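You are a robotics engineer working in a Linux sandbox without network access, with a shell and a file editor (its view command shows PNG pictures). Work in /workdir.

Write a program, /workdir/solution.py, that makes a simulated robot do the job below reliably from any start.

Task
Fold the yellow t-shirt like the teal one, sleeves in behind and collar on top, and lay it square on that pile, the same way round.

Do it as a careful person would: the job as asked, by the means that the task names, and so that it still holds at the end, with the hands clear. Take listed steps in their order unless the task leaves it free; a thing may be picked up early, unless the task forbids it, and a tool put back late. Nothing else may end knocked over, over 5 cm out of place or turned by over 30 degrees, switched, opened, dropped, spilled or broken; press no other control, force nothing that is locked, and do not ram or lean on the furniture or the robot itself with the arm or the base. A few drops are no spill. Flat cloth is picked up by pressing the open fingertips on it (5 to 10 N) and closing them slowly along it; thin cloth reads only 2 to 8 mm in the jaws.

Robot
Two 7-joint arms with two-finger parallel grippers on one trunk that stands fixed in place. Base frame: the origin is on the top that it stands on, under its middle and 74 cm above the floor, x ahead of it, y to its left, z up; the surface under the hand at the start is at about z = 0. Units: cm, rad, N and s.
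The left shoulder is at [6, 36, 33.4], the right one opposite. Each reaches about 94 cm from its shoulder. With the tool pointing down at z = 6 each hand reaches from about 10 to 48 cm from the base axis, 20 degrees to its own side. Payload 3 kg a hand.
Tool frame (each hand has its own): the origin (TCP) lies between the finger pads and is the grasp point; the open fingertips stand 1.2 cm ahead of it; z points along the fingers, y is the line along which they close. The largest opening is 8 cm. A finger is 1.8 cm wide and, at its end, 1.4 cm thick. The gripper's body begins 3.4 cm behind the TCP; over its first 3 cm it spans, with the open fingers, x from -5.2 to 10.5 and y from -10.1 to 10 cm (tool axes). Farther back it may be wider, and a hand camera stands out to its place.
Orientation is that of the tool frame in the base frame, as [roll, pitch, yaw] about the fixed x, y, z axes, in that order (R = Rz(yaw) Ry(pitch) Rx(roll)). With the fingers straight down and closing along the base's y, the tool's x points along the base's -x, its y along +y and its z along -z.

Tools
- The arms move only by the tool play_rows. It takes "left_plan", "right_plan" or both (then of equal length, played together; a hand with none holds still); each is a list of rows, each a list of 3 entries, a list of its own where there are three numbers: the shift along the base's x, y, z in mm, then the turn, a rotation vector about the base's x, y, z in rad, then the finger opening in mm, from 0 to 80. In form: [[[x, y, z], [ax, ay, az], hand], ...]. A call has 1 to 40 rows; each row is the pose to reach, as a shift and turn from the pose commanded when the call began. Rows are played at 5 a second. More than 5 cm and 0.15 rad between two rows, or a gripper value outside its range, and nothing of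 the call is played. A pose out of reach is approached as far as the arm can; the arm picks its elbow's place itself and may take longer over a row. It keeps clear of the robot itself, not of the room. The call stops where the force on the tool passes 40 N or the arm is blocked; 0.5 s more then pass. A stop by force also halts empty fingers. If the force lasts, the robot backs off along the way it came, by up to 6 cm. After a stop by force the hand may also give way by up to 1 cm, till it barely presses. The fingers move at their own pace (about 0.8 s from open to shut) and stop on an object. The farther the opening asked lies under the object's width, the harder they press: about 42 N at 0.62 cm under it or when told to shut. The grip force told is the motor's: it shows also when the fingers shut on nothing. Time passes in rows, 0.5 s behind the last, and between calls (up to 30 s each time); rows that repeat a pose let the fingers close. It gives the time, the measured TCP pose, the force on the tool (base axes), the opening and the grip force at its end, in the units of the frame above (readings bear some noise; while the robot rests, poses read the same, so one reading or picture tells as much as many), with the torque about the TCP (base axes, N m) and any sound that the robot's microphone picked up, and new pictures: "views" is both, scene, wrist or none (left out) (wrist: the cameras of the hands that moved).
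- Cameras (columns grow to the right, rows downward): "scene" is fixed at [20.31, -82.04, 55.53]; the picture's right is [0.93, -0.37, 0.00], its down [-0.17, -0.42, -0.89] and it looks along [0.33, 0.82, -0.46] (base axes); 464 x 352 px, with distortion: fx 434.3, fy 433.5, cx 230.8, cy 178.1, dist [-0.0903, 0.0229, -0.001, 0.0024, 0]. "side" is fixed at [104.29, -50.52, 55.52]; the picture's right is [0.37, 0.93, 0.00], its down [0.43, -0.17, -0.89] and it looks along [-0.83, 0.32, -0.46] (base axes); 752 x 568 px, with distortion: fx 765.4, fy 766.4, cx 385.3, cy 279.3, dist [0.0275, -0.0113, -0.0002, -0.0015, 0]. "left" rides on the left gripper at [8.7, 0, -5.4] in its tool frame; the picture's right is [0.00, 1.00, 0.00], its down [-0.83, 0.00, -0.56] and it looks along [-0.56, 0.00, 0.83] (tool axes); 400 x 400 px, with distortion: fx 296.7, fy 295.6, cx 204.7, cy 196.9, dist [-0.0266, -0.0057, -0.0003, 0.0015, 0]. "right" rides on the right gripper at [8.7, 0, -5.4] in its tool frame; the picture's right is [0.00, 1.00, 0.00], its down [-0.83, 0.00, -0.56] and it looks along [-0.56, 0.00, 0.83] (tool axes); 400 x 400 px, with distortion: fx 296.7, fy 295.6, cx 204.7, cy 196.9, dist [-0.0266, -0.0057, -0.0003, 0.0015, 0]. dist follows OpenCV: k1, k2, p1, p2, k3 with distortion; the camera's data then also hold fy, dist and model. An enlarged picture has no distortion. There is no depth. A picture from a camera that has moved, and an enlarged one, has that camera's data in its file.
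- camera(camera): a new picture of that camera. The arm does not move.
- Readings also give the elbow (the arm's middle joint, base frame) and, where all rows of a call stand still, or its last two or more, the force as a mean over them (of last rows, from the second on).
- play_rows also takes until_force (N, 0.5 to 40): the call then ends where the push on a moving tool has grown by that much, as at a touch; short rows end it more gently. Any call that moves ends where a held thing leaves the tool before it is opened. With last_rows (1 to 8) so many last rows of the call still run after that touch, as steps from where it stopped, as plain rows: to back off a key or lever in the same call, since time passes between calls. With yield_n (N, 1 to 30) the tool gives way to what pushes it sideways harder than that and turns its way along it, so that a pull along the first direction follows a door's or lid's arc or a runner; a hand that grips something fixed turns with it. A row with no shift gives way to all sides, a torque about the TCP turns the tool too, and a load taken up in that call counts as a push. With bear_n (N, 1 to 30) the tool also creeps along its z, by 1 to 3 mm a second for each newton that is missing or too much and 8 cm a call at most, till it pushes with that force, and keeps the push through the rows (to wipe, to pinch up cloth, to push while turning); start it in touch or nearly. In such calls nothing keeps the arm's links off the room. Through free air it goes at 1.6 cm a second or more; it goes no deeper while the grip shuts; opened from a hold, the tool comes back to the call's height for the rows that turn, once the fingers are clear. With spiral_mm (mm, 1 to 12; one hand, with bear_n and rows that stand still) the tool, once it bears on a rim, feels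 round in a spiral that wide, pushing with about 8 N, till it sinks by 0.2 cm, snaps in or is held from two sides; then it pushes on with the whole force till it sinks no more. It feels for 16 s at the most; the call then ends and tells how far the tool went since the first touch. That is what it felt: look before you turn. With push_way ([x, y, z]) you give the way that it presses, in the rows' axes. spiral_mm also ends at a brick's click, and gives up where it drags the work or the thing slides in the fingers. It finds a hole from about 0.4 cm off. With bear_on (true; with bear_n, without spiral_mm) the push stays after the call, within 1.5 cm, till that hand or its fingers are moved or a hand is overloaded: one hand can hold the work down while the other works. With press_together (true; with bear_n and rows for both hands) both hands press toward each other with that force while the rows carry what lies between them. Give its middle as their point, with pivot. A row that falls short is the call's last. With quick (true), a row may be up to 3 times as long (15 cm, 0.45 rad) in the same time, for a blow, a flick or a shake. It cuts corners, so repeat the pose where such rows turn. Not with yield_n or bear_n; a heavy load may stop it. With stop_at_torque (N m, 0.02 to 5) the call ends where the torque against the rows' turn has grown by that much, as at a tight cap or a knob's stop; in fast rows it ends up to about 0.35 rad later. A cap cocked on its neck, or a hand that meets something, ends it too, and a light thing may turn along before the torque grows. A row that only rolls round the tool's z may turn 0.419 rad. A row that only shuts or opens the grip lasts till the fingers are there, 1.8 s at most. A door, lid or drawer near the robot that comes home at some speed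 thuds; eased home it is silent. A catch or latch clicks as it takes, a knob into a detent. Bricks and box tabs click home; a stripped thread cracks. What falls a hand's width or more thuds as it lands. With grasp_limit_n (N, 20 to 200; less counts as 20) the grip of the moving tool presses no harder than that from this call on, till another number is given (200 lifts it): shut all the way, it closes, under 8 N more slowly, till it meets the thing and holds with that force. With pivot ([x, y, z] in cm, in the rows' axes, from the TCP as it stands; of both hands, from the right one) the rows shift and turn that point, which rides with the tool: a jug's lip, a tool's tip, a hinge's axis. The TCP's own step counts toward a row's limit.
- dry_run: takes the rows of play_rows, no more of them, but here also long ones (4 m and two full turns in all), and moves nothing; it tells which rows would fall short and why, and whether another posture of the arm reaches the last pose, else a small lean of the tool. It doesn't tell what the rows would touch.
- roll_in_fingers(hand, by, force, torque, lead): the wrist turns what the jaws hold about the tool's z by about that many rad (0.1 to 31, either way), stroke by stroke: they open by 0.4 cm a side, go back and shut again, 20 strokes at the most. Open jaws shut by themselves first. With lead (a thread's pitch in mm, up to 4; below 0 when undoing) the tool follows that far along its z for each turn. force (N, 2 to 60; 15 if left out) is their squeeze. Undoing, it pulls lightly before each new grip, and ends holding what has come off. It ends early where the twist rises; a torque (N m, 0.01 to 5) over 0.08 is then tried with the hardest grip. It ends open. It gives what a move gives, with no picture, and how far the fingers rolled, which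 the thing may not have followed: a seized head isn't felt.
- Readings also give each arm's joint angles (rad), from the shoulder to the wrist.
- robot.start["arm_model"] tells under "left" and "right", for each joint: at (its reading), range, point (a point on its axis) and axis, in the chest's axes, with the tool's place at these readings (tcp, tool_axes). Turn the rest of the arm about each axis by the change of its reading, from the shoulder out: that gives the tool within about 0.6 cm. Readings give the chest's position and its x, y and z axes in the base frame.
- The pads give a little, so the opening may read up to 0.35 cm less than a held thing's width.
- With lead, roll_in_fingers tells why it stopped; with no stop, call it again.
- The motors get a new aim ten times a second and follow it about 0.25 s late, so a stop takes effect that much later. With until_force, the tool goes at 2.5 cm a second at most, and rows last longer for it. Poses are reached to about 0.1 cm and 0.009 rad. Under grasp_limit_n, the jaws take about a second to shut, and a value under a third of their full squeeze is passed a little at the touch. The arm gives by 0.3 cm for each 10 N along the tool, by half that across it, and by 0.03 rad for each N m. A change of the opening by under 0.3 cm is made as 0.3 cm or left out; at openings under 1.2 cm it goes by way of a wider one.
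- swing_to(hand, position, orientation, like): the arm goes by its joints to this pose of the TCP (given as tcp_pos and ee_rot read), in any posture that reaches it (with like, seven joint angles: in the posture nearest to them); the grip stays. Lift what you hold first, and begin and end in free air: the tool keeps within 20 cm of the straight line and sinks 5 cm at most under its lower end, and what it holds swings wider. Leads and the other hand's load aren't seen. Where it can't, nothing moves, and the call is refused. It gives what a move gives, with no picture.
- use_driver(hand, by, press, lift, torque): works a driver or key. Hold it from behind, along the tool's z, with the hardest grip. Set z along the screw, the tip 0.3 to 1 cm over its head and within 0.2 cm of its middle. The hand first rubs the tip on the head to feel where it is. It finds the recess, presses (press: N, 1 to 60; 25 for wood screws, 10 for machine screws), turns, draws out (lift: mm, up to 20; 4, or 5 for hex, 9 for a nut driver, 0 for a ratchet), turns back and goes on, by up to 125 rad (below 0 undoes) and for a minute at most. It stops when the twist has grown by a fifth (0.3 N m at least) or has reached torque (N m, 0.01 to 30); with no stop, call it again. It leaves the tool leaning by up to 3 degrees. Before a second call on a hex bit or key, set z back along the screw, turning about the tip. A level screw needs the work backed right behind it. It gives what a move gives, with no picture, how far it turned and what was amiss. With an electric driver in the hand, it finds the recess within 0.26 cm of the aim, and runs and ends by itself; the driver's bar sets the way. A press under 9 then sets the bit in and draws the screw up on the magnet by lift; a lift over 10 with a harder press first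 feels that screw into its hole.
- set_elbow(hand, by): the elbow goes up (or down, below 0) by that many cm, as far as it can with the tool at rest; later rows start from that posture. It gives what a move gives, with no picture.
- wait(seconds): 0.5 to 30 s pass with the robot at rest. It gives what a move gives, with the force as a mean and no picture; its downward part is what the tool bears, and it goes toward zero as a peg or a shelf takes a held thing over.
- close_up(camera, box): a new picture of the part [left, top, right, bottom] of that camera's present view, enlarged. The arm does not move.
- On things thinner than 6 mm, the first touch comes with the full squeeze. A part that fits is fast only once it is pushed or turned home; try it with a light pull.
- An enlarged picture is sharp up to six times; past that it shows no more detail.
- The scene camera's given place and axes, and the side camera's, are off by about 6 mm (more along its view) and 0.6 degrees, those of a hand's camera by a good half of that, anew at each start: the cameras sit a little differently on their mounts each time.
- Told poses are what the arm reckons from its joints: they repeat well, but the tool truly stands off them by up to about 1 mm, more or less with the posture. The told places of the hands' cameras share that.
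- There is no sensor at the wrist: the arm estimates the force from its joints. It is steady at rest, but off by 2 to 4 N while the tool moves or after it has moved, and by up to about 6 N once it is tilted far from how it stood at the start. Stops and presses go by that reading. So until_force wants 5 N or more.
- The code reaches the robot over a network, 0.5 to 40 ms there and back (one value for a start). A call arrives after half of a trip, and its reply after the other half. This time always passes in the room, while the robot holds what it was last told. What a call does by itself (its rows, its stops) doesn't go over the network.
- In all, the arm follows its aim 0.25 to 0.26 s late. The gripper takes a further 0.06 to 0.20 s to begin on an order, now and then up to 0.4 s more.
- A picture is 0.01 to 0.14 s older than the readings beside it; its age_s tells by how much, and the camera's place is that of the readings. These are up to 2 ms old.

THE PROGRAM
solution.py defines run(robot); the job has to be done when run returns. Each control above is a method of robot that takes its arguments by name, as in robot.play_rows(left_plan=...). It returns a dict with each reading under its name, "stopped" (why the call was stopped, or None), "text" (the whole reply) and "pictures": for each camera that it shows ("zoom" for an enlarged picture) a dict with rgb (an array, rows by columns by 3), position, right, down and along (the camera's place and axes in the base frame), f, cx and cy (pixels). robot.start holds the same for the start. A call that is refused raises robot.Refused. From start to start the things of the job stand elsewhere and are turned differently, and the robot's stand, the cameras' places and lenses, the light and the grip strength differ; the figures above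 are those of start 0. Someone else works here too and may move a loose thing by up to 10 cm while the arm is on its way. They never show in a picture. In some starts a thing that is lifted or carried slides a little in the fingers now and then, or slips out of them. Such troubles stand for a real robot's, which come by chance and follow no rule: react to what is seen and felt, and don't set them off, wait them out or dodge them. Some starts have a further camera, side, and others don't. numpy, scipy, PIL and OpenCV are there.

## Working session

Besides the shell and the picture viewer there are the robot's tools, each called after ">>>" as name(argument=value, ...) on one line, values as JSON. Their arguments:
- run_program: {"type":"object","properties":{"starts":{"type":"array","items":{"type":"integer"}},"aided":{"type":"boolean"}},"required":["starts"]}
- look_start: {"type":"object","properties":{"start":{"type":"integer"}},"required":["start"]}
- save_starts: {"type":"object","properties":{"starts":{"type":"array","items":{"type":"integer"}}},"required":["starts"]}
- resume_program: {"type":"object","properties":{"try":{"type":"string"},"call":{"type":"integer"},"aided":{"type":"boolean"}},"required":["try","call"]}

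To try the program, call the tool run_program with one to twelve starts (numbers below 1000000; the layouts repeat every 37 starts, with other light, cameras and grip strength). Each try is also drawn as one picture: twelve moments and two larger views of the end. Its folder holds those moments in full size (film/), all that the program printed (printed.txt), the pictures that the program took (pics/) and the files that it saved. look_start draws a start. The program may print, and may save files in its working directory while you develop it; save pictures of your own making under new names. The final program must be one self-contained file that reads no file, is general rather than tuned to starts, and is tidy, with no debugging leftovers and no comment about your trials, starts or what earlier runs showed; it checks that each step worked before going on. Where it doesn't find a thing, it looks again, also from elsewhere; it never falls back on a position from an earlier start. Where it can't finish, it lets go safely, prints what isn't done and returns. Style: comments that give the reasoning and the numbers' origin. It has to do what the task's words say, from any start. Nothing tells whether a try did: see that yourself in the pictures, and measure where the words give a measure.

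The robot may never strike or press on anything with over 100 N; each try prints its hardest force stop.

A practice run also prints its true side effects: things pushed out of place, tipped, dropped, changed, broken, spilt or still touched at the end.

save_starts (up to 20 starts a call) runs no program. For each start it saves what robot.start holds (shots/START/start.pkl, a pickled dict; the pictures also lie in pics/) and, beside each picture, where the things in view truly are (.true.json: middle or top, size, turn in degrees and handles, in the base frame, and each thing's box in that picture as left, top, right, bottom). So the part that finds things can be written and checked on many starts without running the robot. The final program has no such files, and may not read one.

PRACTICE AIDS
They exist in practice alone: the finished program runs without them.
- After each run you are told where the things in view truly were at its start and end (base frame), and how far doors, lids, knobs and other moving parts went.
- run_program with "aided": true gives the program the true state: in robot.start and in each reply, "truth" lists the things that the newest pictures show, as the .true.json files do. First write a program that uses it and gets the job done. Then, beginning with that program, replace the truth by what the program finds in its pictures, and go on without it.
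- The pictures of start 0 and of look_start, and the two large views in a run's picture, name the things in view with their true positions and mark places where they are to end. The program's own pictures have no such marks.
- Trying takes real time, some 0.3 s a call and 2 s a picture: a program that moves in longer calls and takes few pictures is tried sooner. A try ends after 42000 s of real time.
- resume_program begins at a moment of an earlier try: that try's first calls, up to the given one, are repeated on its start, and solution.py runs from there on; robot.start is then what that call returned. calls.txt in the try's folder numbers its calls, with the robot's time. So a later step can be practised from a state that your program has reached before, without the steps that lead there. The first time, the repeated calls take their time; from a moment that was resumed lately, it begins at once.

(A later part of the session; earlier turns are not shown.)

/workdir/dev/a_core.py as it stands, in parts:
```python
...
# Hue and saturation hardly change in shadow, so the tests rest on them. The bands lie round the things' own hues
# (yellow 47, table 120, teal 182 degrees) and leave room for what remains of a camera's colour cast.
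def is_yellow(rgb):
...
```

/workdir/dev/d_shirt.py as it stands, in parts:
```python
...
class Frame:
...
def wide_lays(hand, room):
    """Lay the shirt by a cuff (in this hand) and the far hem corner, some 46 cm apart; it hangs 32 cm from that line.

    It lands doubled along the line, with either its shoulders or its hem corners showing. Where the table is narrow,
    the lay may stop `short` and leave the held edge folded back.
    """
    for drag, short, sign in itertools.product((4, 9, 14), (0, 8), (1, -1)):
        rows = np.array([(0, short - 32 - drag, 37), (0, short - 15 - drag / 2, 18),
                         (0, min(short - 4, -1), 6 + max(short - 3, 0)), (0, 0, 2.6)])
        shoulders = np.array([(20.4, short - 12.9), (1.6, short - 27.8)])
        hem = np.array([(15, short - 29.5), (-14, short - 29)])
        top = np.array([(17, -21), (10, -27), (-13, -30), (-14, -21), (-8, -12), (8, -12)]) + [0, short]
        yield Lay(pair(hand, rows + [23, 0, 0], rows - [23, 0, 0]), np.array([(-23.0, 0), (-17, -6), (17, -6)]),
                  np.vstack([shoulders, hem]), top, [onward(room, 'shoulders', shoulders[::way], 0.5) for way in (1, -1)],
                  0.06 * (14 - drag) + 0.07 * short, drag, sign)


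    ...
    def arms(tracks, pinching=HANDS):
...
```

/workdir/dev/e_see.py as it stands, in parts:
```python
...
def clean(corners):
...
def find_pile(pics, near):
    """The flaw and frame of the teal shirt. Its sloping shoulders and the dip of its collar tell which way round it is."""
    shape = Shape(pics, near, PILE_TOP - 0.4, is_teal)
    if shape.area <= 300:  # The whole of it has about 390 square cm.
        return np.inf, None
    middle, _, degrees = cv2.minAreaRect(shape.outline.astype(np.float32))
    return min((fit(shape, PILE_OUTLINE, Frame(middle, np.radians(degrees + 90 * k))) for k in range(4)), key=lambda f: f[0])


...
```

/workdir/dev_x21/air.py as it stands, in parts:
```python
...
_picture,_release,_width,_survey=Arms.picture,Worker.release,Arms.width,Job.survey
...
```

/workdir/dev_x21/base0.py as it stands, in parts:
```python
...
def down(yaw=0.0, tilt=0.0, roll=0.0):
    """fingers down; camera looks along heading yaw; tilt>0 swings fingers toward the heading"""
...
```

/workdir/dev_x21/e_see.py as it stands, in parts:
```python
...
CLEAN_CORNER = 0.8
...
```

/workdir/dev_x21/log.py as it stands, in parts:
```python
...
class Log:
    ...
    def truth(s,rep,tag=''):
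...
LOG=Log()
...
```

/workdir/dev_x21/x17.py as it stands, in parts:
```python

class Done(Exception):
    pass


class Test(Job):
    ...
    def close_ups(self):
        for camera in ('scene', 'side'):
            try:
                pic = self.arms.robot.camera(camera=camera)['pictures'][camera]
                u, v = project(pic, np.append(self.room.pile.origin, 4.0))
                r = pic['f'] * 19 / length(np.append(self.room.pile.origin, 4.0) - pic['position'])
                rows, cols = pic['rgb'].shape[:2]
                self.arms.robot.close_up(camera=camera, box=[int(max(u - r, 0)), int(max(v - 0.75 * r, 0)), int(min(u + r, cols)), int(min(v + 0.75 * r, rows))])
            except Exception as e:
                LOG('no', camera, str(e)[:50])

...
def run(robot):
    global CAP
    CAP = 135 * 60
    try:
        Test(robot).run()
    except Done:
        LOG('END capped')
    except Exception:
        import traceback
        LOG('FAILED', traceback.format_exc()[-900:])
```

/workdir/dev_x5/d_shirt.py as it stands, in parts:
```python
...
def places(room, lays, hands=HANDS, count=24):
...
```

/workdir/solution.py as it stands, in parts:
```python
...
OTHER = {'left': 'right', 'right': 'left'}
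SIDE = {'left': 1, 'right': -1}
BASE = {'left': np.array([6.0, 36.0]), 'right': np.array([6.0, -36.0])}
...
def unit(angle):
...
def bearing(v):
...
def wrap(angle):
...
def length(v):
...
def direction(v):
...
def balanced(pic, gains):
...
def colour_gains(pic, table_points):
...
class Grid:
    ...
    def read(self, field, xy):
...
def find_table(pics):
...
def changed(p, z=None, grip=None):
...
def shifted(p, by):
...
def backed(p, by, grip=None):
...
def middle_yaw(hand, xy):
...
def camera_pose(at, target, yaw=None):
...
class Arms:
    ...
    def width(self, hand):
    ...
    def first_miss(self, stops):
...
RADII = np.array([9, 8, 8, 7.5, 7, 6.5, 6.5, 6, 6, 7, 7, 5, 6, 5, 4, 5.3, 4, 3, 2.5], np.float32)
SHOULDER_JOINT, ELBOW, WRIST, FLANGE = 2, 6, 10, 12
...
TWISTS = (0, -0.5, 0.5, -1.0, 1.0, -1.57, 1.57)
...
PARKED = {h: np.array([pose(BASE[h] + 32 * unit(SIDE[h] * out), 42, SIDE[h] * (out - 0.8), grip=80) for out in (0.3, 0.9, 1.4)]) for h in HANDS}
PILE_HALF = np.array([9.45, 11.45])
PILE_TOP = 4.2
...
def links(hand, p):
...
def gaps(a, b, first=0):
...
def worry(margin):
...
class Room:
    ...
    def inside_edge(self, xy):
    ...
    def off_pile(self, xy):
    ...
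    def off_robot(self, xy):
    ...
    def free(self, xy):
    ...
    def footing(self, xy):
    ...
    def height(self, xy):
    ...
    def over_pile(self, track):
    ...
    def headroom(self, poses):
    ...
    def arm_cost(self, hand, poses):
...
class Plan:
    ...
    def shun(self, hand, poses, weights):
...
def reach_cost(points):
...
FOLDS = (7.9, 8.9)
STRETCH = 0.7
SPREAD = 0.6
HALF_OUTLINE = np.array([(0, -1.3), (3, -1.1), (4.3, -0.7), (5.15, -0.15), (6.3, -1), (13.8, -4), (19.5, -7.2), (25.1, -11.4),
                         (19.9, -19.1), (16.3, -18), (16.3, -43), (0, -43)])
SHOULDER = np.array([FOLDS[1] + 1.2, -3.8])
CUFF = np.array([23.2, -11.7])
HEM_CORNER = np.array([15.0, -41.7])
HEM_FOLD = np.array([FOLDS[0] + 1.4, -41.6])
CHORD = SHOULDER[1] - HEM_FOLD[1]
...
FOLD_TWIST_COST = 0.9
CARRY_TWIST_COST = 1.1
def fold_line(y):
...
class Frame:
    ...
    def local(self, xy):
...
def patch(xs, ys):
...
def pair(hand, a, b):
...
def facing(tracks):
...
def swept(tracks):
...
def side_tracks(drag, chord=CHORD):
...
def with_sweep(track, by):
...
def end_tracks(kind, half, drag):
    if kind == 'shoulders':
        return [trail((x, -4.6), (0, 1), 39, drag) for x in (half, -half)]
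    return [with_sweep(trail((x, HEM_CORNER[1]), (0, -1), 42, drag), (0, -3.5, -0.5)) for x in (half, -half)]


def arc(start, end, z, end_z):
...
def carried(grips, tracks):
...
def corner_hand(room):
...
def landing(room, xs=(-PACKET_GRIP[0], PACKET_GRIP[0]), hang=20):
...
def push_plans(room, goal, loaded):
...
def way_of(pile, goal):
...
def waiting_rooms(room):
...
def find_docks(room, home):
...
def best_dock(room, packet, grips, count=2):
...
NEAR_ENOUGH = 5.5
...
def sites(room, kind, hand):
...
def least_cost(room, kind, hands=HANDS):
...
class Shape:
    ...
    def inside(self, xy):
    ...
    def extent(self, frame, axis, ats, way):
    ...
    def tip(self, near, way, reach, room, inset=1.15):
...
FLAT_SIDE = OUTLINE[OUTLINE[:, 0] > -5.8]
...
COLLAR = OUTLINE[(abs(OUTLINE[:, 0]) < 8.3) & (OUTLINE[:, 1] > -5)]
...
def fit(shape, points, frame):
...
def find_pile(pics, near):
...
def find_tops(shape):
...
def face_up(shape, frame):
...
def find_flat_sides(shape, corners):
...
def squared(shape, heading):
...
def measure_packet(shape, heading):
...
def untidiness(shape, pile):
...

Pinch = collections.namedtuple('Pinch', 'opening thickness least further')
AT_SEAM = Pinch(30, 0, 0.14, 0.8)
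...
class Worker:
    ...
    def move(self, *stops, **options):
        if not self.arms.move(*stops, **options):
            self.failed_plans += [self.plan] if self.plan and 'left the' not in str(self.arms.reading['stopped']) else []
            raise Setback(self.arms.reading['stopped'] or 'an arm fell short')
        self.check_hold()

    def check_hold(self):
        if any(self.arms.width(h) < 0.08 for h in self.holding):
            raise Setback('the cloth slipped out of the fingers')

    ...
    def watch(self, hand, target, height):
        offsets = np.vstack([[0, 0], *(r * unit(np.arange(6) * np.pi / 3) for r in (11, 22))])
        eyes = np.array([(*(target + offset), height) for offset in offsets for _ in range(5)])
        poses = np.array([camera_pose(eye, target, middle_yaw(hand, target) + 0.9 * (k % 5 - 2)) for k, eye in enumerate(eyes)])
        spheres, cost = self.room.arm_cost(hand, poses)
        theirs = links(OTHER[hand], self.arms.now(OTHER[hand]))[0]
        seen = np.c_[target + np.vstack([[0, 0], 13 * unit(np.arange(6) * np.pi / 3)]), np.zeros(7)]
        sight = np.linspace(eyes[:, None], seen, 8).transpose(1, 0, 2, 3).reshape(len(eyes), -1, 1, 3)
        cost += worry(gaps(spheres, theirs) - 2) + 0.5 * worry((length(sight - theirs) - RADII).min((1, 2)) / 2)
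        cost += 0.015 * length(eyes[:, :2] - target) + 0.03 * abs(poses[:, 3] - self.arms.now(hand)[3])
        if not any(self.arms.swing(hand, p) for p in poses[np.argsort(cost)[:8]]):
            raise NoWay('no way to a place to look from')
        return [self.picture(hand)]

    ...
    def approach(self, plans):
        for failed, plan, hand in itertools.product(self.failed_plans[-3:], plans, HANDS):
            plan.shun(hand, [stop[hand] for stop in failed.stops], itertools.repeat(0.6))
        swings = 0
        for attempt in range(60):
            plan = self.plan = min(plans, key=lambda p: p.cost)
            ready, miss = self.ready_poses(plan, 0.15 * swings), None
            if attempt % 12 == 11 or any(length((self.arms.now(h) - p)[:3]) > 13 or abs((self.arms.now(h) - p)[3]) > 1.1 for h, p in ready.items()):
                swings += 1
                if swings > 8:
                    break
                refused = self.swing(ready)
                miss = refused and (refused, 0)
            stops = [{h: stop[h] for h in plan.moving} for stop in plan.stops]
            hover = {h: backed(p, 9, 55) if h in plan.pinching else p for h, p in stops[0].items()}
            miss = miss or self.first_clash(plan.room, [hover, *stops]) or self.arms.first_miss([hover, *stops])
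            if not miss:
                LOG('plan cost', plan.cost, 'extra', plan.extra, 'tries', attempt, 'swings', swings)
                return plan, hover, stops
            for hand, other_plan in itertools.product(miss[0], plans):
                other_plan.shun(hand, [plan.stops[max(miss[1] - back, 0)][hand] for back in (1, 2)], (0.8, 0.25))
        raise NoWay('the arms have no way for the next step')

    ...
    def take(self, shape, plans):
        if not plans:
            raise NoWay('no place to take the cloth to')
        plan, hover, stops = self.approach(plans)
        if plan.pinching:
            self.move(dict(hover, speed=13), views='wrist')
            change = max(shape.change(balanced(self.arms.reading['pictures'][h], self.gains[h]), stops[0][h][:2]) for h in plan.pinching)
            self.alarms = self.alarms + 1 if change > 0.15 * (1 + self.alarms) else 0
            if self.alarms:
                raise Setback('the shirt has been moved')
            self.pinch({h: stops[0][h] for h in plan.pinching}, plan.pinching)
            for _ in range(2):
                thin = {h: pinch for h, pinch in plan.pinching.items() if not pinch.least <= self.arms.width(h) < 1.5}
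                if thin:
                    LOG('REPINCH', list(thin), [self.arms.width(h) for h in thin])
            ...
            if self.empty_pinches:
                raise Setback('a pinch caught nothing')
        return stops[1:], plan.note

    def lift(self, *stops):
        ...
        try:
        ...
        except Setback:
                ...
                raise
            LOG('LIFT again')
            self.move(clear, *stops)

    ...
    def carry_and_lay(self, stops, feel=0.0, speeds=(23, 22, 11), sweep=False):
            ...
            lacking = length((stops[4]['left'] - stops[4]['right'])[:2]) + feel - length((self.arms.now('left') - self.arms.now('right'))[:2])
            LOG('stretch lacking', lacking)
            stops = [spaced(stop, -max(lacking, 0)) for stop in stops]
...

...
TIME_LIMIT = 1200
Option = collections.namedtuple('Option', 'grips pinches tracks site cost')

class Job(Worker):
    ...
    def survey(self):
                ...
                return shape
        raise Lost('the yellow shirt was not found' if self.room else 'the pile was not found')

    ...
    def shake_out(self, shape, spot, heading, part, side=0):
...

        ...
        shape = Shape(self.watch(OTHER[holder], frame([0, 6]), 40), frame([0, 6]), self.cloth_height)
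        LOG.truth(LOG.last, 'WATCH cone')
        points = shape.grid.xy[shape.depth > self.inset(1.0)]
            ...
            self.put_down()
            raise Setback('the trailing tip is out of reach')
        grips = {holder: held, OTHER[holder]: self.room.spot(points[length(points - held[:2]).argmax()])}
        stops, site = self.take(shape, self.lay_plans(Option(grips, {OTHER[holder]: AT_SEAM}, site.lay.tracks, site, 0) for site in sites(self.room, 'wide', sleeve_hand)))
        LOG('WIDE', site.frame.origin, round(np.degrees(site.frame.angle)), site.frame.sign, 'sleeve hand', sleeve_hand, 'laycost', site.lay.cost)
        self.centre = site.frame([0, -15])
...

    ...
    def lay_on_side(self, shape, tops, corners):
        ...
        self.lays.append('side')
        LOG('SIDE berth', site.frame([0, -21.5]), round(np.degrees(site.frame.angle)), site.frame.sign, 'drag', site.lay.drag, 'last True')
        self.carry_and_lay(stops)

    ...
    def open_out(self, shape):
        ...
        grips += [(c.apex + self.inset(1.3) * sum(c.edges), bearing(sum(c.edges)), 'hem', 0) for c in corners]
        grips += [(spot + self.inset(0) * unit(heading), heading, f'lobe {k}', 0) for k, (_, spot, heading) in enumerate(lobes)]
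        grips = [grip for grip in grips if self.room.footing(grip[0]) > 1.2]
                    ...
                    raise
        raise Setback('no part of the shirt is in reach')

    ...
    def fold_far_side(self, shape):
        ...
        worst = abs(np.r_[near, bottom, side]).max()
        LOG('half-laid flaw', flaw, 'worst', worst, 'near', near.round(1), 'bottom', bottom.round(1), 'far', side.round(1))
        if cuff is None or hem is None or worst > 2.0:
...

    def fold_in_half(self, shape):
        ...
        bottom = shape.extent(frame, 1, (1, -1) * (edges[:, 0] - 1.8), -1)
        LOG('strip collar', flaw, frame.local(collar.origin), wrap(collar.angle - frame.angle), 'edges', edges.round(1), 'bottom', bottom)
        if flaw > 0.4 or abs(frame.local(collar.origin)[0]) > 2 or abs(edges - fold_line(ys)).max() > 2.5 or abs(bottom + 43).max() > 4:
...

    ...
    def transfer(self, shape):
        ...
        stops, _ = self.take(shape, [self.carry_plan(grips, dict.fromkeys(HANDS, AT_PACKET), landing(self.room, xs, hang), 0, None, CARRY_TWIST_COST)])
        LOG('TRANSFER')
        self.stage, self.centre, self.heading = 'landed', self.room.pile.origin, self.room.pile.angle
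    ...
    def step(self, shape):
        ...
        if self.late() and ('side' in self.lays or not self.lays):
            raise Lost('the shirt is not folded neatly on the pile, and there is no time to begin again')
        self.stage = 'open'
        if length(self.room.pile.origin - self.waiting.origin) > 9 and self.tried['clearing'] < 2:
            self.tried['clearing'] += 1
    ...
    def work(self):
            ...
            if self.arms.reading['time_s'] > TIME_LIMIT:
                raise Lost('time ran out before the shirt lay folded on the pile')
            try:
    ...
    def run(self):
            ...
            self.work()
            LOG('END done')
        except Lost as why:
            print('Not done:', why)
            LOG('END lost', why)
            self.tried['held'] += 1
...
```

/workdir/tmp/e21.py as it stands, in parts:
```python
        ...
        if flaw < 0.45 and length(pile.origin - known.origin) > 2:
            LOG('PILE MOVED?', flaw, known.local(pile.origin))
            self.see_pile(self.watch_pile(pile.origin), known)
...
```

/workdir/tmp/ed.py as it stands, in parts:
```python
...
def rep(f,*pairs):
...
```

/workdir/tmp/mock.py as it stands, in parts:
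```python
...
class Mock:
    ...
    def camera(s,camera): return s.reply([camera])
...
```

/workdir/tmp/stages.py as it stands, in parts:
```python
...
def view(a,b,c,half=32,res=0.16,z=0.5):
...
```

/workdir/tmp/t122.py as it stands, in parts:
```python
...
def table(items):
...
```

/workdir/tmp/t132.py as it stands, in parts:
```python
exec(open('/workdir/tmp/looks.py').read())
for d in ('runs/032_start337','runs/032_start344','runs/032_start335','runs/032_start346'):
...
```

```bash
cd /workdir && python - <<'E'
import sys; sys.path.insert(0,'/workdir/tmp')
from ed import *
rep('a_core',"(yellow 47, table 120, teal 182 degrees)","(yellow 50, table 120, teal 175 degrees)")
rep('e_see',"about 390 square cm","about 380 square cm")
rep('d_shirt',"the lay may stop `short` and leave the held edge folded back.","the lay may stop `short` and let the held edge slump.")
E
cat > dev/f_moves.py <<'E'


# ---------------------------------------------------------------------------------------------------------------------
# Handling cloth
# ---------------------------------------------------------------------------------------------------------------------

# A pinch: the opening to start from (mm), the cloth's extra thickness, the least width that the jaws should read, and
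# how much further into the cloth to try again. Each layer caught adds about 0.1 cm to the reading, so `least` tells
# whether all were caught. Loose layers, as at the hem, need a wider opening for the lower ones to buckle up.
Pinch = collections.namedtuple('Pinch', 'opening thickness least further')
AT_SEAM = Pinch(30, 0, 0.14, 0.8)
AT_TIP = Pinch(28, 0.2, 0.14, 0.8)
AT_CORNER = Pinch(30, 0, 0.22, 0.6)
AT_OPEN_HEM = Pinch(42, 0, 0.32, 1.3)
AT_STRIP = Pinch(40, 0.15, 0.26, 0.3)
AT_PACKET = Pinch(42, 0.5, 0.28, 0.4)
# Readings in cm: empty jaws read under the first, and jaws that have not shut on cloth over the second.
EMPTY, JAMMED = 0.08, 1.5
# The whole teal shirt fits its outline better than this; one that is partly covered does not.
PILE_FLAW = 0.45


class Setback(Exception):
    """A step failed: let go, look again and go on from what is seen."""


class NoWay(Setback):
    """The arms cannot do a step; it has not been begun."""


class Lost(Exception):
    """The job cannot be finished."""


def at_speed(stops, speed):
    return [dict(stop, speed=speed) for stop in stops]


def spaced(stop, more):
    """The stop with the hands further apart."""
    return {h: shifted(stop[h], more / 2 * direction((stop[h] - stop[OTHER[h]])[:2])) for h in HANDS}


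class Worker:
    """Looking, pinching, carrying and pushing, each with its check."""

    def __init__(self, robot):
        self.arms = Arms(robot)
        self.holding = set()
        self.room = self.plan = None
        self.failed_plans = []
        self.gains = dict.fromkeys(HANDS, np.ones(3))
        self.empty_pinches = self.alarms = 0
        self.let_go = np.full((2, 2), np.inf)
        self.dice = np.random.default_rng(0)

    def move(self, *stops, **options):
        """A move that has to succeed. Its plan is blamed for a stop, unless the cloth merely left the fingers."""
        if not self.arms.move(*stops, **options):
            why = self.arms.reading['stopped'] or 'an arm fell short'
            if self.plan and 'left the' not in why:
                self.failed_plans.append(self.plan)
            raise Setback(why)
        self.check_hold()

    def check_hold(self):
        if any(self.arms.width(h) < EMPTY for h in self.holding):
            raise Setback('the cloth slipped out of the fingers')

    def swing(self, goal):
        """Swing the hands to their poses, parking one if it is in the other's way. Gives those that did not get there."""
        todo = list(goal)
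        for _ in range(2):
            todo = [h for h in todo if not self.arms.swing(h, goal[h])]
        if todo and len(goal) == 2:
            first, second = todo[0], OTHER[todo[0]]
            if any(self.arms.swing(second, p) for p in PARKED[second]):
                todo = [h for h in (first, second) if not self.arms.swing(h, goal[h])]
        return todo

    def picture(self, hand):
        return balanced(self.arms.picture(hand), self.gains[hand])

    def look(self, target):
        """A picture from each side, from 56 cm up: high enough for the whole shirt, with neither arm in the view."""
        for ahead, apart in ((15, 27), (22, 32), (12, 38)):
            eyes = {h: np.array([0.5 * target[0] + ahead, 0.6 * target[1] + apart * SIDE[h], 56]) for h in HANDS}
            if not self.swing({h: camera_pose(eyes[h], target) for h in HANDS}):
                break
        return [self.picture(h) for h in HANDS]

    def watch(self, hand, target, height):
        """One picture from as nearly overhead as this hand can get, with the other arm out of the line of sight."""
        offsets = np.vstack([[0, 0], *(r * unit(np.arange(6) * np.pi / 3) for r in (11, 22))])
        eyes = np.array([(*(target + offset), height) for offset in offsets for _ in range(5)])
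        poses = np.array([camera_pose(eye, target, middle_yaw(hand, target) + 0.9 * (k % 5 - 2)) for k, eye in enumerate(eyes)])
        spheres, cost = self.room.arm_cost(hand, poses)
        theirs = links(OTHER[hand], self.arms.now(OTHER[hand]))[0]
        seen = np.c_[target + np.vstack([[0, 0], 13 * unit(np.arange(6) * np.pi / 3)]), np.zeros(7)]
        sight = np.linspace(eyes[:, None], seen, 8).transpose(1, 0, 2, 3).reshape(len(eyes), -1, 1, 3)
        cost += worry(gaps(spheres, theirs) - 2) + 0.5 * worry((length(sight - theirs) - RADII).min((1, 2)) / 2)
        cost += 0.015 * length(eyes[:, :2] - target) + 0.03 * abs(poses[:, 3] - self.arms.now(hand)[3])
        if not any(self.arms.swing(hand, p) for p in poses[np.argsort(cost)[:8]]):
            raise NoWay('no way to a place to look from')
        return [self.picture(hand)]

    def first_clash(self, room, stops):
        """Like Arms.first_miss, for the grippers meeting each other, the table or the pile between the stops."""
        steps, ends = self.arms.steps(stops)
        poses = {h: np.array([step.get(h, self.arms.now(h)) for step in steps]) for h in HANDS}
        meet = gaps(*(links(h, poses[h])[0] for h in HANDS), first=FLANGE + 1) < 0
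        for hands, bad in [(HANDS, meet)] + [([h], room.headroom(poses[h]) < 0) for h in steps[0]]:
            if bad[2:].any():  # The first two rows only leave where the hands already are.
                LOG('   clash', hands, 'stop', int(np.searchsorted(ends, 2 + bad[2:].argmax())))
                return hands, int(np.searchsorted(ends, 2 + bad[2:].argmax()))
        return None

    def ready_poses(self, plan, variety):
        """Where to swing the free hands before a plan: well above their pinches, and clear of each other.

        The posture that an arm comes down in depends on where it starts, so `variety` adds chance for new attempts.
        """
        offsets = np.vstack([[0, 0], *(r * unit(np.arange(6) * np.pi / 3) for r in (4, 8))])
        poses, spheres, costs = {}, {}, {}
        for h, first in plan.stops[0].items():
            above = [shifted(backed(first, up), offset) for up in (17, 24) for offset in offsets]
            poses[h] = np.array([self.arms.now(h)] if h in self.holding else above if h in plan.pinching else [first])
            spheres[h], cost = self.room.arm_cost(h, poses[h])
            costs[h] = (cost + worry(links(h, poses[h])[1] - 23) + worry(length(poses[h][:, :2]) - 16)
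                        + 0.03 * length(poses[h][:, :3] - first[:3]) + variety * self.dice.random(len(cost)))
        total = costs['left'][:, None] + costs['right'] + worry((gaps(spheres['left'][:, None], spheres['right']) - 3) / 2)
        return {h: poses[h][k] for h, k in zip(HANDS, np.unravel_index(total.argmin(), total.shape)) if h not in self.holding}

    def approach(self, plans):
        """Find the best plan that the arms can play from end to end, and bring them near its start.

        Gives the plan, a stop 9 cm above its pinches, and its stops. Each miss makes the poses round it dearer in all
        plans, so the search moves on to other leans, twists and places.
        """
        for failed, plan, hand in itertools.product(self.failed_plans[-3:], plans, HANDS):
            plan.shun(hand, [stop[hand] for stop in failed.stops], itertools.repeat(0.6))
        swings = 0
        for attempt in range(60):
            plan = self.plan = min(plans, key=lambda p: p.cost)
            ready, miss = self.ready_poses(plan, 0.15 * swings), None
            to_go = [self.arms.now(h) - p for h, p in ready.items()]
            if attempt % 12 == 11 or any(length(d[:3]) > 13 or abs(d[3]) > 1.1 for d in to_go):
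                swings += 1
                if swings > 8:
                    break
                refused = self.swing(ready)
                miss = refused and (refused, 0)
            stops = [{h: stop[h] for h in plan.moving} for stop in plan.stops]
            hover = {h: backed(p, 9, 55) if h in plan.pinching else p for h, p in stops[0].items()}
            miss = miss or self.first_clash(plan.room, [hover, *stops]) or self.arms.first_miss([hover, *stops])
            if not miss:
                LOG('plan cost', plan.cost, 'extra', plan.extra, 'tries', attempt, 'swings', swings)
                return plan, hover, stops
            for hand, other_plan in itertools.product(miss[0], plans):
                other_plan.shun(hand, [plan.stops[max(miss[1] - back, 0)][hand] for back in (1, 2)], (0.8, 0.25))
        raise NoWay('the arms have no way for the next step')

    def pinch(self, poses, pinches):
        """Come down to just above the cloth, press on it with 8 N (the task says 5 to 10) and shut along it."""
        low = {h: changed(p, p[2] + 0.12 + pinches[h].thickness + 0.5 * length(p[4:6]), pinches[h].opening)
               for h, p in poses.items()}  # A leaning finger touches earlier, with its edge.
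        shut = {h: changed(p, grip=0) for h, p in low.items()}
        self.move({h: backed(p, 2.0) for h, p in low.items()}, dict(low, speed=6))
        self.arms.move(low, low, shut, shut, bear_n=8, push_way=[0, 0, -1])

    def check_unmoved(self, shape, spots):
        """From just above the pinches, see whether someone has moved the shirt since it was measured.

        The limit rises with each alarm in a row, so that a heap that only looks different from here cannot stall the job.
        """
        pics = self.arms.reading['pictures']
        change = max(shape.change(balanced(pics[h], self.gains[h]), spot) for h, spot in spots.items())
        self.alarms = self.alarms + 1 if change > 0.15 * (1 + self.alarms) else 0
        if self.alarms:
            raise Setback('the shirt has been moved')

    def take(self, shape, plans):
        """Pinch the cloth as the best playable plan has it. Gives that plan's further stops and its note."""
        if not plans:
            raise NoWay('no place to take the cloth to')
        plan, hover, stops = self.approach(plans)
        if plan.pinching:
            self.move(dict(hover, speed=13), views='wrist')
            self.check_unmoved(shape, {h: stops[0][h][:2] for h in plan.pinching})
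            self.pinch({h: stops[0][h] for h in plan.pinching}, plan.pinching)
            for _ in range(2):
                thin = {h: pinch for h, pinch in plan.pinching.items() if not pinch.least <= self.arms.width(h) < JAMMED}
                if not thin:
                    break
                LOG('REPINCH', list(thin), [self.arms.width(h) for h in thin])
                # Rise before opening, or the fingers would push the cloth apart. Taking the press off can read as a
                # stop, so the move gets a second go.
                clear = [{h: backed(self.arms.now(h), 0.8) for h in thin},
                         {h: backed(self.arms.now(h), 2.5, thin[h].opening) for h in thin}]
                if not self.arms.move(*clear):
                    self.move(*clear)
                if len(plan.moving) == 2:
                    for stop, h in itertools.product(stops, thin):
                        stop[h] = shifted(stop[h], thin[h].further * direction((stop[OTHER[h]] - stop[h])[:2]))
                self.pinch({h: stops[0][h] for h in thin}, thin)
            self.holding |= set(plan.pinching)
            caught = all(AT_SEAM.least <= self.arms.width(h) < JAMMED for h in plan.pinching)
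            self.empty_pinches = 0 if caught else self.empty_pinches + 1
            if not caught:
                raise Setback('a pinch caught nothing')
        return stops[1:], plan.note

    def lift(self, *stops):
        """Go straight up out of the press, then through the stops. A stop right at the start is only the press ending."""
        clear = {h: shifted(self.arms.now(h), (0, 0, 1.2)) for h in self.holding}
        try:
            self.move(clear, *stops)
        except Setback:
            self.check_hold()
            if any(length((self.arms.now(h) - p)[:3]) > 2 for h, p in clear.items()):
                raise
            LOG('LIFT again')
            self.move(clear, *stops)

    def release(self, hands, onward=None):
        """Open only a little, so as not to plough the cloth, sweep `onward` if given, and draw back along the fingers."""
        self.holding -= set(hands)
        if hands:
            self.arms.move({h: changed(self.arms.now(h), grip=20 if onward else 32) for h in hands})
            if onward:
                self.arms.move(dict({h: changed(onward[h], grip=32) for h in hands}, speed=8))
            self.arms.move({h: backed(self.arms.now(h), 4) for h in hands},
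                           {h: backed(self.arms.now(h), 12, 80) for h in hands})

    def carry_and_lay(self, stops, feel=0.0, speeds=(23, 22, 11), sweep=False):
        """Play the stops of carried(), with `speeds` for the carry, the lay and its end, and let go.

        Where the length of the held edge is unsure, the hands draw apart by up to `feel` more, till it pulls with 6 N
        (just above the force reading's error), and then keep that spacing.
        """
        if feel:
            self.lift(*at_speed(stops[:4], speeds[0]))
            self.arms.move(dict(spaced(stops[4], feel), speed=2.5), until_force=6)
            self.check_hold()
            lacking = (length((stops[4]['left'] - stops[4]['right'])[:2]) + feel
                       - length((self.arms.now('left') - self.arms.now('right'))[:2]))
            LOG('stretch lacking', lacking)
            stops = [spaced(stop, -max(lacking, 0)) for stop in stops]
        else:
            self.lift(*at_speed([*stops[:3], stops[4]], speeds[0]))
        onward = stops.pop() if sweep else None
        self.move(*at_speed(stops[5:-1], speeds[1]), *at_speed(stops[-1:], speeds[2]))
        self.let_go = np.array([stops[-1][h][:2] for h in HANDS])
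        self.release(HANDS, onward)

    def see_pile(self, pics, near):
        """Update the pile's place if the pictures show all of it. A push cannot turn it by a quarter, only by a little."""
        flaw, pile = find_pile(pics, near.origin)
        LOG('   pile', flaw, pile and (near.local(pile.origin).round(1).tolist(), round(np.degrees(wrap(pile.angle - near.angle)), 1)))
        if flaw < PILE_FLAW:
            self.room.pile = Frame(pile.origin, near.angle + wrap(4 * (pile.angle - near.angle)) / 4)
        return flaw < PILE_FLAW

    def follow_pile(self, pics):
        """Pictures aimed at the shirt see the pile aslant, so if it seems to have moved, it is measured from above."""
        known = self.room.pile
        flaw, pile = find_pile(pics, known.origin)
        if flaw < PILE_FLAW and length(pile.origin - known.origin) > 2:
            LOG('PILE MOVED?', flaw, known.local(pile.origin))
            self.see_pile(self.watch_pile(pile.origin), known)

    def watch_pile(self, target):
        hand = min(HANDS, key=lambda h: length(target - BASE[h]))
        self.swing({OTHER[hand]: PARKED[OTHER[hand]][0]})
        return self.watch(hand, target, 46)

    def push_pile(self, goal, loaded):
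        """Slide the pile slowly to a goal, and reckon its place from where the hand got to, until it is seen again."""
        plan, hover, stops = self.approach(push_plans(self.room, goal, loaded))
        hand, = hover
        beside, touch, *_, end = (stop[hand] for stop in stops)
        LOG('PUSH', hand, self.room.pile.local(goal.origin), 'lean', length(touch[4:6]), 'yaw', wrap(touch[3] - goal.angle), 'at', self.room.pile.local(touch[:2]))
        self.move(hover, {hand: backed(beside, 4)}, {hand: beside, 'speed': 8}, {hand: touch, 'speed': 6})
        self.arms.move({hand: end, 'speed': 9})
        now = self.arms.now(hand)
        self.room.pile = Frame(goal.origin + (now - end)[:2], goal.angle)
        clear = shifted(now, 0.6 * (beside - touch)[:2])
        self.move({hand: clear}, {hand: backed(clear, 12, 80)})

    def move_bare_pile(self, goal):
        """Push the pile, if need be, and measure it, till it is near enough to the goal."""
        for _ in range(3):
            before = self.room.pile.origin
            if length(before - goal.origin) > NEAR_ENOUGH:
                self.push_pile(goal, loaded=False)
            expected = self.room.pile
            if not self.see_pile(self.watch_pile(expected.origin), expected):
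                self.see_pile(self.look((before + expected.origin) / 2), expected)
            LOG.truth(LOG.last, 'PUSHED')
            if length(self.room.pile.origin - goal.origin) <= NEAR_ENOUGH:
                return
E
cat > dev/g_job.py <<'E'


# ---------------------------------------------------------------------------------------------------------------------
# The job
# ---------------------------------------------------------------------------------------------------------------------

# The whole job takes about 300 s, so a fresh start is only worth making while a good deal more than that is left.
LAST_FRESH_START = 800
TIME_LIMIT = 1200
MOST_STEPS = 200
# The flat shirt covers 1480 square cm and its print about 40. With more than 15 of that in view, the front is up.
PRINT_IN_VIEW = 15
# A way to take the shirt for a lay: where and how each hand pinches, the lay's tracks and site, and a cost to add.
Option = collections.namedtuple('Option', 'grips pinches tracks site cost')


class Job(Worker):
    """Looks at the shirt, does the step that its stage calls for, and looks again.

    `home` is where the pile was found and `waiting` where it stands during the folding. `lays` are those made since
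    the shirt was last shaken out, `shakes` the parts that it was shaken out by since the last of them.
    """

    def __init__(self, robot):
        super().__init__(robot)
        self.stage, self.centre, self.heading, self.berth = 'open', None, 0.0, None
        self.home = self.waiting = self.seat = None
        self.lays, self.shakes, self.tried = [], [], collections.Counter()
        # A refused call, or an outline that the geometry cannot use, is dealt with like any other setback.
        self.setbacks = (Setback, robot.Refused, ValueError, IndexError)

    # Finding things

    def survey(self):
        """Look over the whole table from high up, from three pairs of places if need be. Gives the shirt's shape."""
        for x, y, z in ((33, 24, 72), (24, 36, 70), (42, 24, 64)):
            self.swing({h: camera_pose(np.array([x, y * SIDE[h], z]), [x + 7, y * SIDE[h]]) for h in HANDS})
            pics = [self.picture(h) for h in HANDS]
            LOG.truth(LOG.last, 'SURVEY')
            if not self.room:
                for k, h in enumerate(HANDS):  # Between the robot's feet there is sure to be table.
                    gains = colour_gains(pics[k], np.pad(patch(range(16), SIDE[h] * np.arange(9, 23)), ((0, 0), (0, 1))))
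                    pics[k], self.gains[h] = balanced(pics[k], gains), gains * self.gains[h]
                LOG('gains', *self.gains.values())
                flaw, pile = min((find_pile([pic], (35, 28 * SIDE[h])) for h, pic in zip(HANDS, pics)), key=lambda f: f[0])
                if flaw > 0.6:
                    continue
                self.room, self.home, self.waiting = Room(*find_table(pics), pile), pile, pile
                LOG('room', flaw, self.room.edges, pile.origin, round(np.degrees(pile.angle)))
            shape = max((Shape(pics, (35, y), self.cloth_height) for y in (-20, 25)), key=lambda s: s.area)
            if shape.area > 100:
                self.centre = shape.points.mean(0)
                return shape
        raise Lost('the yellow shirt was not found' if self.room else 'the pile was not found')

    def cloth_height(self, xy):
        """The height of the shirt's outline, which grows with its layers."""
        if self.stage in ('landed', 'home'):
            return np.full(xy.shape[:-1], PILE_TOP + 1.3)
        return self.room.height(xy) + dict(strip=1.0, packet=1.7).get(self.stage, 0.5)

    def see_shirt(self):
        """Measure the shirt where it should be; look again if it is at the view's rim, and everywhere if it is gone."""
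        on_pile = self.stage in ('landed', 'home')
        for _ in range(2):
            pics = self.watch_pile(self.centre) if on_pile else self.look(self.centre)
            LOG.truth(LOG.last, 'LOOK ' + self.stage)
            if not on_pile:
                self.follow_pile(pics)
            shape = Shape(pics, self.centre, self.cloth_height)
            if shape.area < 100:
                return self.survey()
            before, self.centre = self.centre, shape.points.mean(0)
            if length(self.centre - before) < 15:
                break
        LOG('area', round(shape.area), 'print', shape.printed)
        return shape

    def make_room(self, shape):
        """Leave the pile where it is if the four kinds of lay have easy sites; otherwise slide it to where they do."""
        rated = []
        for room in waiting_rooms(self.room):
            if room is self.room or shape.inside(way_of(self.home, room.pile)).max() < 0:
                room.docks = find_docks(room, self.home)
                cost = sum(least_cost(room, kind) for kind in ('side', 'hem', 'shoulders'))
                cost += np.mean([least_cost(room, 'wide', [h]) for h in HANDS])
                LOG('waiting', self.home.local(room.pile.origin), cost)
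                rated.append((cost + 0.5 * (room is not self.room), room))
                if cost < 7.5:
                    break
        self.room = min(rated, key=lambda r: r[0])[1]
        self.waiting, self.room.pile = self.room.pile, self.home
        if self.waiting is not self.home:
            self.move_bare_pile(self.waiting)

    # Opening the shirt

    def inset(self, usual):
        """How far inside the cloth's edge to pinch: further in after each pinch that came up empty."""
        return usual + 0.4 * min(self.empty_pinches, 3)

    def carry_plan(self, grips, pinches, tracks, cost, note, twist_cost):
        """A plan for a whole pinch, carry and lay; short carries that keep the cloth off the robot's feet are liked."""
        tracks = carried(grips, tracks)
        cost += 0.3 * worry(self.room.off_robot(swept({h: track[1:5] for h, track in tracks.items()})).min())
        cost += 0.003 * length(tracks['left'][4] - tracks['left'][1])
        return Plan(self.room, facing(tracks), pinches, cost, note, twist_cost=twist_cost)

    def lay_plans(self, options):
        """Plans for the 30 likeliest options that have footing for their pinches and do not cross the arms."""
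        options = [o for o in options if direction(o.grips['left'] - o.grips['right'])[1] > -0.75
                   and min(self.room.footing(o.grips[h][:2]) for h in o.pinches) > 0.7]
        options.sort(key=lambda o: o.site.total + o.cost + min(reach_cost(o.grips) / 2, 5))
        return [self.carry_plan(grips, pinches, {h: self.room.over_pile(site.frame(track)) for h, track in tracks.items()},
                                site.cost + cost, site, 0.4) for grips, pinches, tracks, site, cost in options[:30]]

    def cone_plans(self, spot, heading, part, side):
        """Plans to hang the shirt from one spot, 55 cm up, which is clear of the table, and to trail it for the other hand.

        If it is known which part is held (and, for a cuff, on which side), the hands are chosen to suit the later lays.
        """
        plans = []
        for holder in self.holding or HANDS:
            sleeve_hand = OTHER[holder] if part == 'hem' else holder
            later = least_cost(self.room, 'wide', [sleeve_hand])
            if side:
                later += least_cost(self.room, 'shoulders', [holder if side > 0 else OTHER[holder]])
            pinches, twists = ({}, (0,)) if self.holding else ({holder: AT_TIP}, TWISTS[:5] + (np.pi,))
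            for site in sites(self.room, 'cone', holder)[:6]:
                high, low = site.frame(site.lay.tracks[holder][:2])
                middle = [middle_yaw(holder, xy) for xy in (spot, high)]
                first, last = middle + wrap(np.array([heading, site.frame.angle + np.pi]) - middle)
                track = [(*spot, first), (*(spot + 0.15 * (high - spot))[:2], max(24, spot[2]), first),
                         (*(spot + high)[:2] / 2, 50, (first + last) / 2), (*high[:2], 55, last), (*low, last)]
                plans.append(Plan(self.room, {holder: track}, pinches, site.cost + later, (site.frame, sleeve_hand), twists))
        return plans

    def shake_out(self, shape, spot, heading, part, side=0):
        """Hang the shirt from one spot, take its lowest tip with the other hand, and lay it out wide between the two.

        From wherever it hangs, the lowest tip is a cuff or a hem corner; and from one of those, it is the far one.
        """
        stops, (frame, sleeve_hand) = self.take(shape, self.cone_plans(spot, heading, part, side))
        self.stage, self.centre = 'open', frame([0, 15])
        self.shakes = [part] if self.lays else self.shakes + [part]
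        self.lays, self.tried = [], collections.Counter(held=part == 'held')
        self.lift(*stops)

        holder, = self.holding
        held = self.arms.now(holder)[:3]
        shape = Shape(self.watch(OTHER[holder], frame([0, 6]), 40), frame([0, 6]), self.cloth_height)
        LOG.truth(LOG.last, 'WATCH cone')
        points = shape.grid.xy[shape.depth > self.inset(1.0)]
        points = points[(length(points - frame([0, 4])) < 20) & (self.room.footing(points) > 1)]
        if not len(points):
            self.put_down()
            raise Setback('the trailing tip is out of reach')
        grips = {holder: held, OTHER[holder]: self.room.spot(points[length(points - held[:2]).argmax()])}
        options = [Option(grips, {OTHER[holder]: AT_SEAM}, site.lay.tracks, site, 0) for site in sites(self.room, 'wide', sleeve_hand)]
        stops, site = self.take(shape, self.lay_plans(options))
        LOG('WIDE', site.frame.origin, round(np.degrees(site.frame.angle)), site.frame.sign, 'sleeve hand', sleeve_hand, 'laycost', site.lay.cost)
        self.centre = site.frame([0, -15])
        self.carry_and_lay(stops, feel=2.0)

    def shoulder_grip(self, shape, top, x):
        return self.room.spot(top([x, np.clip(shape.extent(top, 1, [x], 1)[0], -5.5, -1) - self.inset(1.3)]))

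    def lay_on_side(self, shape, tops, corners):
        """The first fold. It needs the shirt face up, four fifths open, and straight along one fold line."""
        options = []
        is_open = shape.area > 1150 and shape.printed > PRINT_IN_VIEW
        for flaw, collar, hem in find_flat_sides(shape, clean(corners) if is_open else []):
            grips = self.shoulder_grip(shape, collar, SHOULDER[0]), self.room.spot(hem([HEM_FOLD[0], -43 + self.inset(1.4)]))
            chord = length((grips[0] - grips[1])[:2])
            LOG('  side', collar.sign, 'flaw', flaw, 'chord', chord, 'inside', shape.inside(grips[0][:2]))
            # A lay by the hem leaves the shirt as flat as it gets, so after one, a fair match has to do.
            if shape.inside(grips[0][:2]) > 0.8 and (flaw < 0.33 and abs(chord - CHORD) < 1.3 or 'hem' in self.lays):
                flaw += 0.25 * all(top.sign != collar.sign for _, top in tops)  # A side with a flat sleeve is the better.
                options += [Option(pair(hand, *grips), {hand: AT_SEAM, OTHER[hand]: AT_OPEN_HEM},
                                   pair(hand, *side_tracks(site.lay.drag, chord + STRETCH)), site, 2 * flaw)
                            for hand in HANDS for site in sites(self.room, 'side', hand) if site.frame.sign != collar.sign]
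        stops, site = self.take(shape, self.lay_plans(options))
        self.stage, self.berth, self.centre, self.heading = 'side', site.frame, site.frame([-3, -20]), site.frame.angle
        self.lays.append('side')
        LOG('SIDE berth', site.frame([0, -21.5]), round(np.degrees(site.frame.angle)), site.frame.sign, 'drag', site.lay.drag, 'last True')
        self.carry_and_lay(stops)

    def end_options(self, kind, grips, span, up):
        """Options to lay the shirt face up; one that is face down is turned over by swapping the grips' tracks."""
        return [Option(pair(hand, *grips[::1 if up else -1]), dict.fromkeys(HANDS, AT_CORNER if kind == 'hem' else AT_SEAM),
                       pair(hand, *end_tracks(kind, (span + STRETCH) / 2, site.lay.drag)), site, 0)
                for hand in HANDS for site in sites(self.room, kind, hand)]

    def lay_by_end(self, shape, kind, options, feel):
        """Straight after a shake-out, another is better than an awkward lay; the more have been made, the less so."""
        limit = least_cost(self.room, kind) + (9 if self.lays else 1.2 + len(self.shakes))
        plans = self.lay_plans(options)
        LOG('  limit', kind, limit, min([plan.cost for plan in plans] + [99])) if plans else None
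        stops, site = self.take(shape, [plan for plan in plans if plan.cost < limit])
        self.centre = site.frame([0, -21])
        self.lays.append(kind)
        LOG('END LAY', kind, self.centre, round(np.degrees(site.frame.angle)), 'drag', site.lay.drag)
        self.carry_and_lay(stops, feel, sweep=kind == 'hem')

    def lay_by_hem(self, shape, tops, corners):
        """The hem is two corners in line (within 11 degrees), 32.6 cm apart or a little less where it is wavy."""
        options, up = [], shape.printed > PRINT_IN_VIEW
        is_repeat = up and self.lays[-1:] == ['hem']
        for a, b in itertools.permutations([] if is_repeat else corners, 2):
            frame = Frame(b.apex, bearing(a.apex - b.apex) + np.pi / 2)
            in_line = all(frame.axes[1] @ sum(c.edges) > 0.7 and abs(c.edges @ frame.axes[0]).max() > 0.982 for c in (a, b))
            if in_line and 27.5 < length(a.apex - b.apex) < 33.5 and clean([a, b]):
                grips = [self.room.spot(c.apex + self.inset(1.3) * sum(c.edges)) for c in (a, b)]
                options += self.end_options('hem', grips, 2 * (HALF_OUTLINE[10, 0] - self.inset(1.3)), up)
        self.lay_by_end(shape, 'hem', options, 0.8)

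    def lay_by_shoulders(self, shape, tops, corners):
        """Each shoulder is pinched as far out as its seam lies free, from 11 down to 7.5 cm off the middle."""
        options = []
        if tops and self.lays[-1:] != ['shoulders']:
            top = Frame(tops[0][1].origin, tops[0][1].angle)
            xs = np.arange(11, 7, -0.5)
            seam = np.interp(xs, *HALF_OUTLINE[:8].T)
            flat = [way * xs[(shape.inside(top(np.c_[way * (xs + 1), seam - 1.8])) > 0.3)
                             & (shape.extent(top, 1, way * xs, 1) < seam + 2.5)] for way in (1, -1)]
            LOG('  shoulders', [x[:1] for x in flat], 'up', face_up(shape, top))
            if all(len(x) for x in flat):
                grips = [self.shoulder_grip(shape, top, x[0]) for x in flat]
                options = self.end_options('shoulders', grips, length((grips[0] - grips[1])[:2]), face_up(shape, top))
        self.lay_by_end(shape, 'shoulders', options, 0)

    def shake_grips(self, shape, tops, corners):
        """Spots to hang the shirt from, as (place, heading, part, side): cuffs, then hem corners, then any lobe.

        Parts that were tried lately, and spots that were only just let go of, would give the same result; they go last.
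        """
        lobes = shape.lobes(self.room)
        if not self.shakes:  # A heap's longest lobe is mostly the hem; the lobe next to it is likelier to be a sleeve.
            others = [lobe for lobe in lobes[1:] if lobe[0] > 0.8 * lobes[1][0]]
            lobes = sorted(others, key=lambda lobe: length(lobe[1] - lobes[0][1])) + lobes
        if 'side' in self.lays:  # A spoilt fold comes undone best from its collar end.
            lobes.sort(key=lambda lobe: -lobe[1] @ unit(self.heading))
        grips = [(top(CUFF), bearing(top([0, -25]) - top(CUFF)), 'cuff', top.sign * (1 if face_up(shape, top) else -1))
                 for flaw, top in tops if flaw < 0.37]
        grips += [(c.apex + self.inset(1.3) * sum(c.edges), bearing(sum(c.edges)), 'hem', 0) for c in clean(corners)]
        grips += [(spot + self.inset(0) * unit(heading), heading, f'lobe {k}', 0) for k, (_, spot, heading) in enumerate(lobes)]
        return sorted((grip for grip in grips if self.room.footing(grip[0]) > 1.2),
                      key=lambda grip: self.shakes[1:][-3:].count(grip[2]) + (not self.lays and length(self.let_go - grip[0]).min() < 7))

    def open_out(self, shape):
        """Make the most advanced lay that the shirt's shape allows, or else shake it out; also after four lays in vain."""
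        tops = find_tops(shape)
        # With less than a third of the shirt in view, or near a cuff, a corner is not the hem's.
        corners = [c for c in shape.corners() if c.flaw < 1.5 * CLEAN_CORNER and shape.area > 480
                   and all(length(c.apex - top(CUFF)) > 11 for _, top in tops)]
        LOG('tops', [(round(f, 2), t.sign) for f, t in tops], 'corners', [(round(float(c.flaw), 2), c.apex.round(1).tolist()) for c in shape.corners()[:4]])
        for lay in (self.lay_on_side, self.lay_by_hem, self.lay_by_shoulders):
            attempt = lay.__name__, len(self.lays)
            if len(self.lays) < 4 and 'side' not in self.lays and self.tried[attempt] < 3:
                self.tried[attempt] += 1
                try:
                    return lay(shape, tops, corners)
                except NoWay:
                    LOG('NoWay', lay.__name__)
                    continue
        grips = self.shake_grips(shape, tops, corners)
        skip = self.tried['shake'] // 2 % max(len(grips), 1)  # Each spot gets two goes.
        self.tried['shake'] += 1
        for spot, heading, part, side in (grips[skip:] + grips[:skip])[:4]:
            try:
                LOG('CONE', spot, part, side)
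                return self.shake_out(shape, self.room.spot(spot), heading, part, side)
            except NoWay:
                if self.holding:
                    raise
        raise Setback('no part of the shirt is in reach')

    # Folding and stacking. Each step first checks the result of the one before, and gives False if that is no good.

    def fold(self, shape, tracks, pinch, stage, sweep):
        tracks = [with_sweep(track, np.append(sweep, 0)) for track in tracks]
        stops, _ = self.take(shape, [Plan(self.room, facing(pair(hand, *tracks)), dict.fromkeys(HANDS, pinch),
                                          twist_cost=FOLD_TWIST_COST) for hand in HANDS])
        self.stage = stage
        self.lift(*at_speed(stops[:-1], 15))
        self.release(HANDS, stops[-1] if any(sweep) else None)

    def fold_far_side(self, shape):
        """Fold the open side over by its cuff and hem corner, if the shirt is face down and all edges lie within 2 cm."""
        far = [top for flaw, top in find_tops(shape) if top.sign != self.berth.sign and flaw < 0.45]
        if not far or face_up(shape, far[0]):
            return False
        flaw, frame = fit(shape, FLAT_SIDE, far[0])
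        neck = frame([frame.local(far[0].origin)[0], 0])
        frame = Frame(neck, bearing(neck - frame([0, -43])), frame.sign)
        ys = np.arange(-39, -5, 3)
        near = -shape.extent(frame, 0, ys, -1) - fold_line(ys)
        bottom = shape.extent(frame, 1, np.arange(-5, 14, 3), -1) + 43.3
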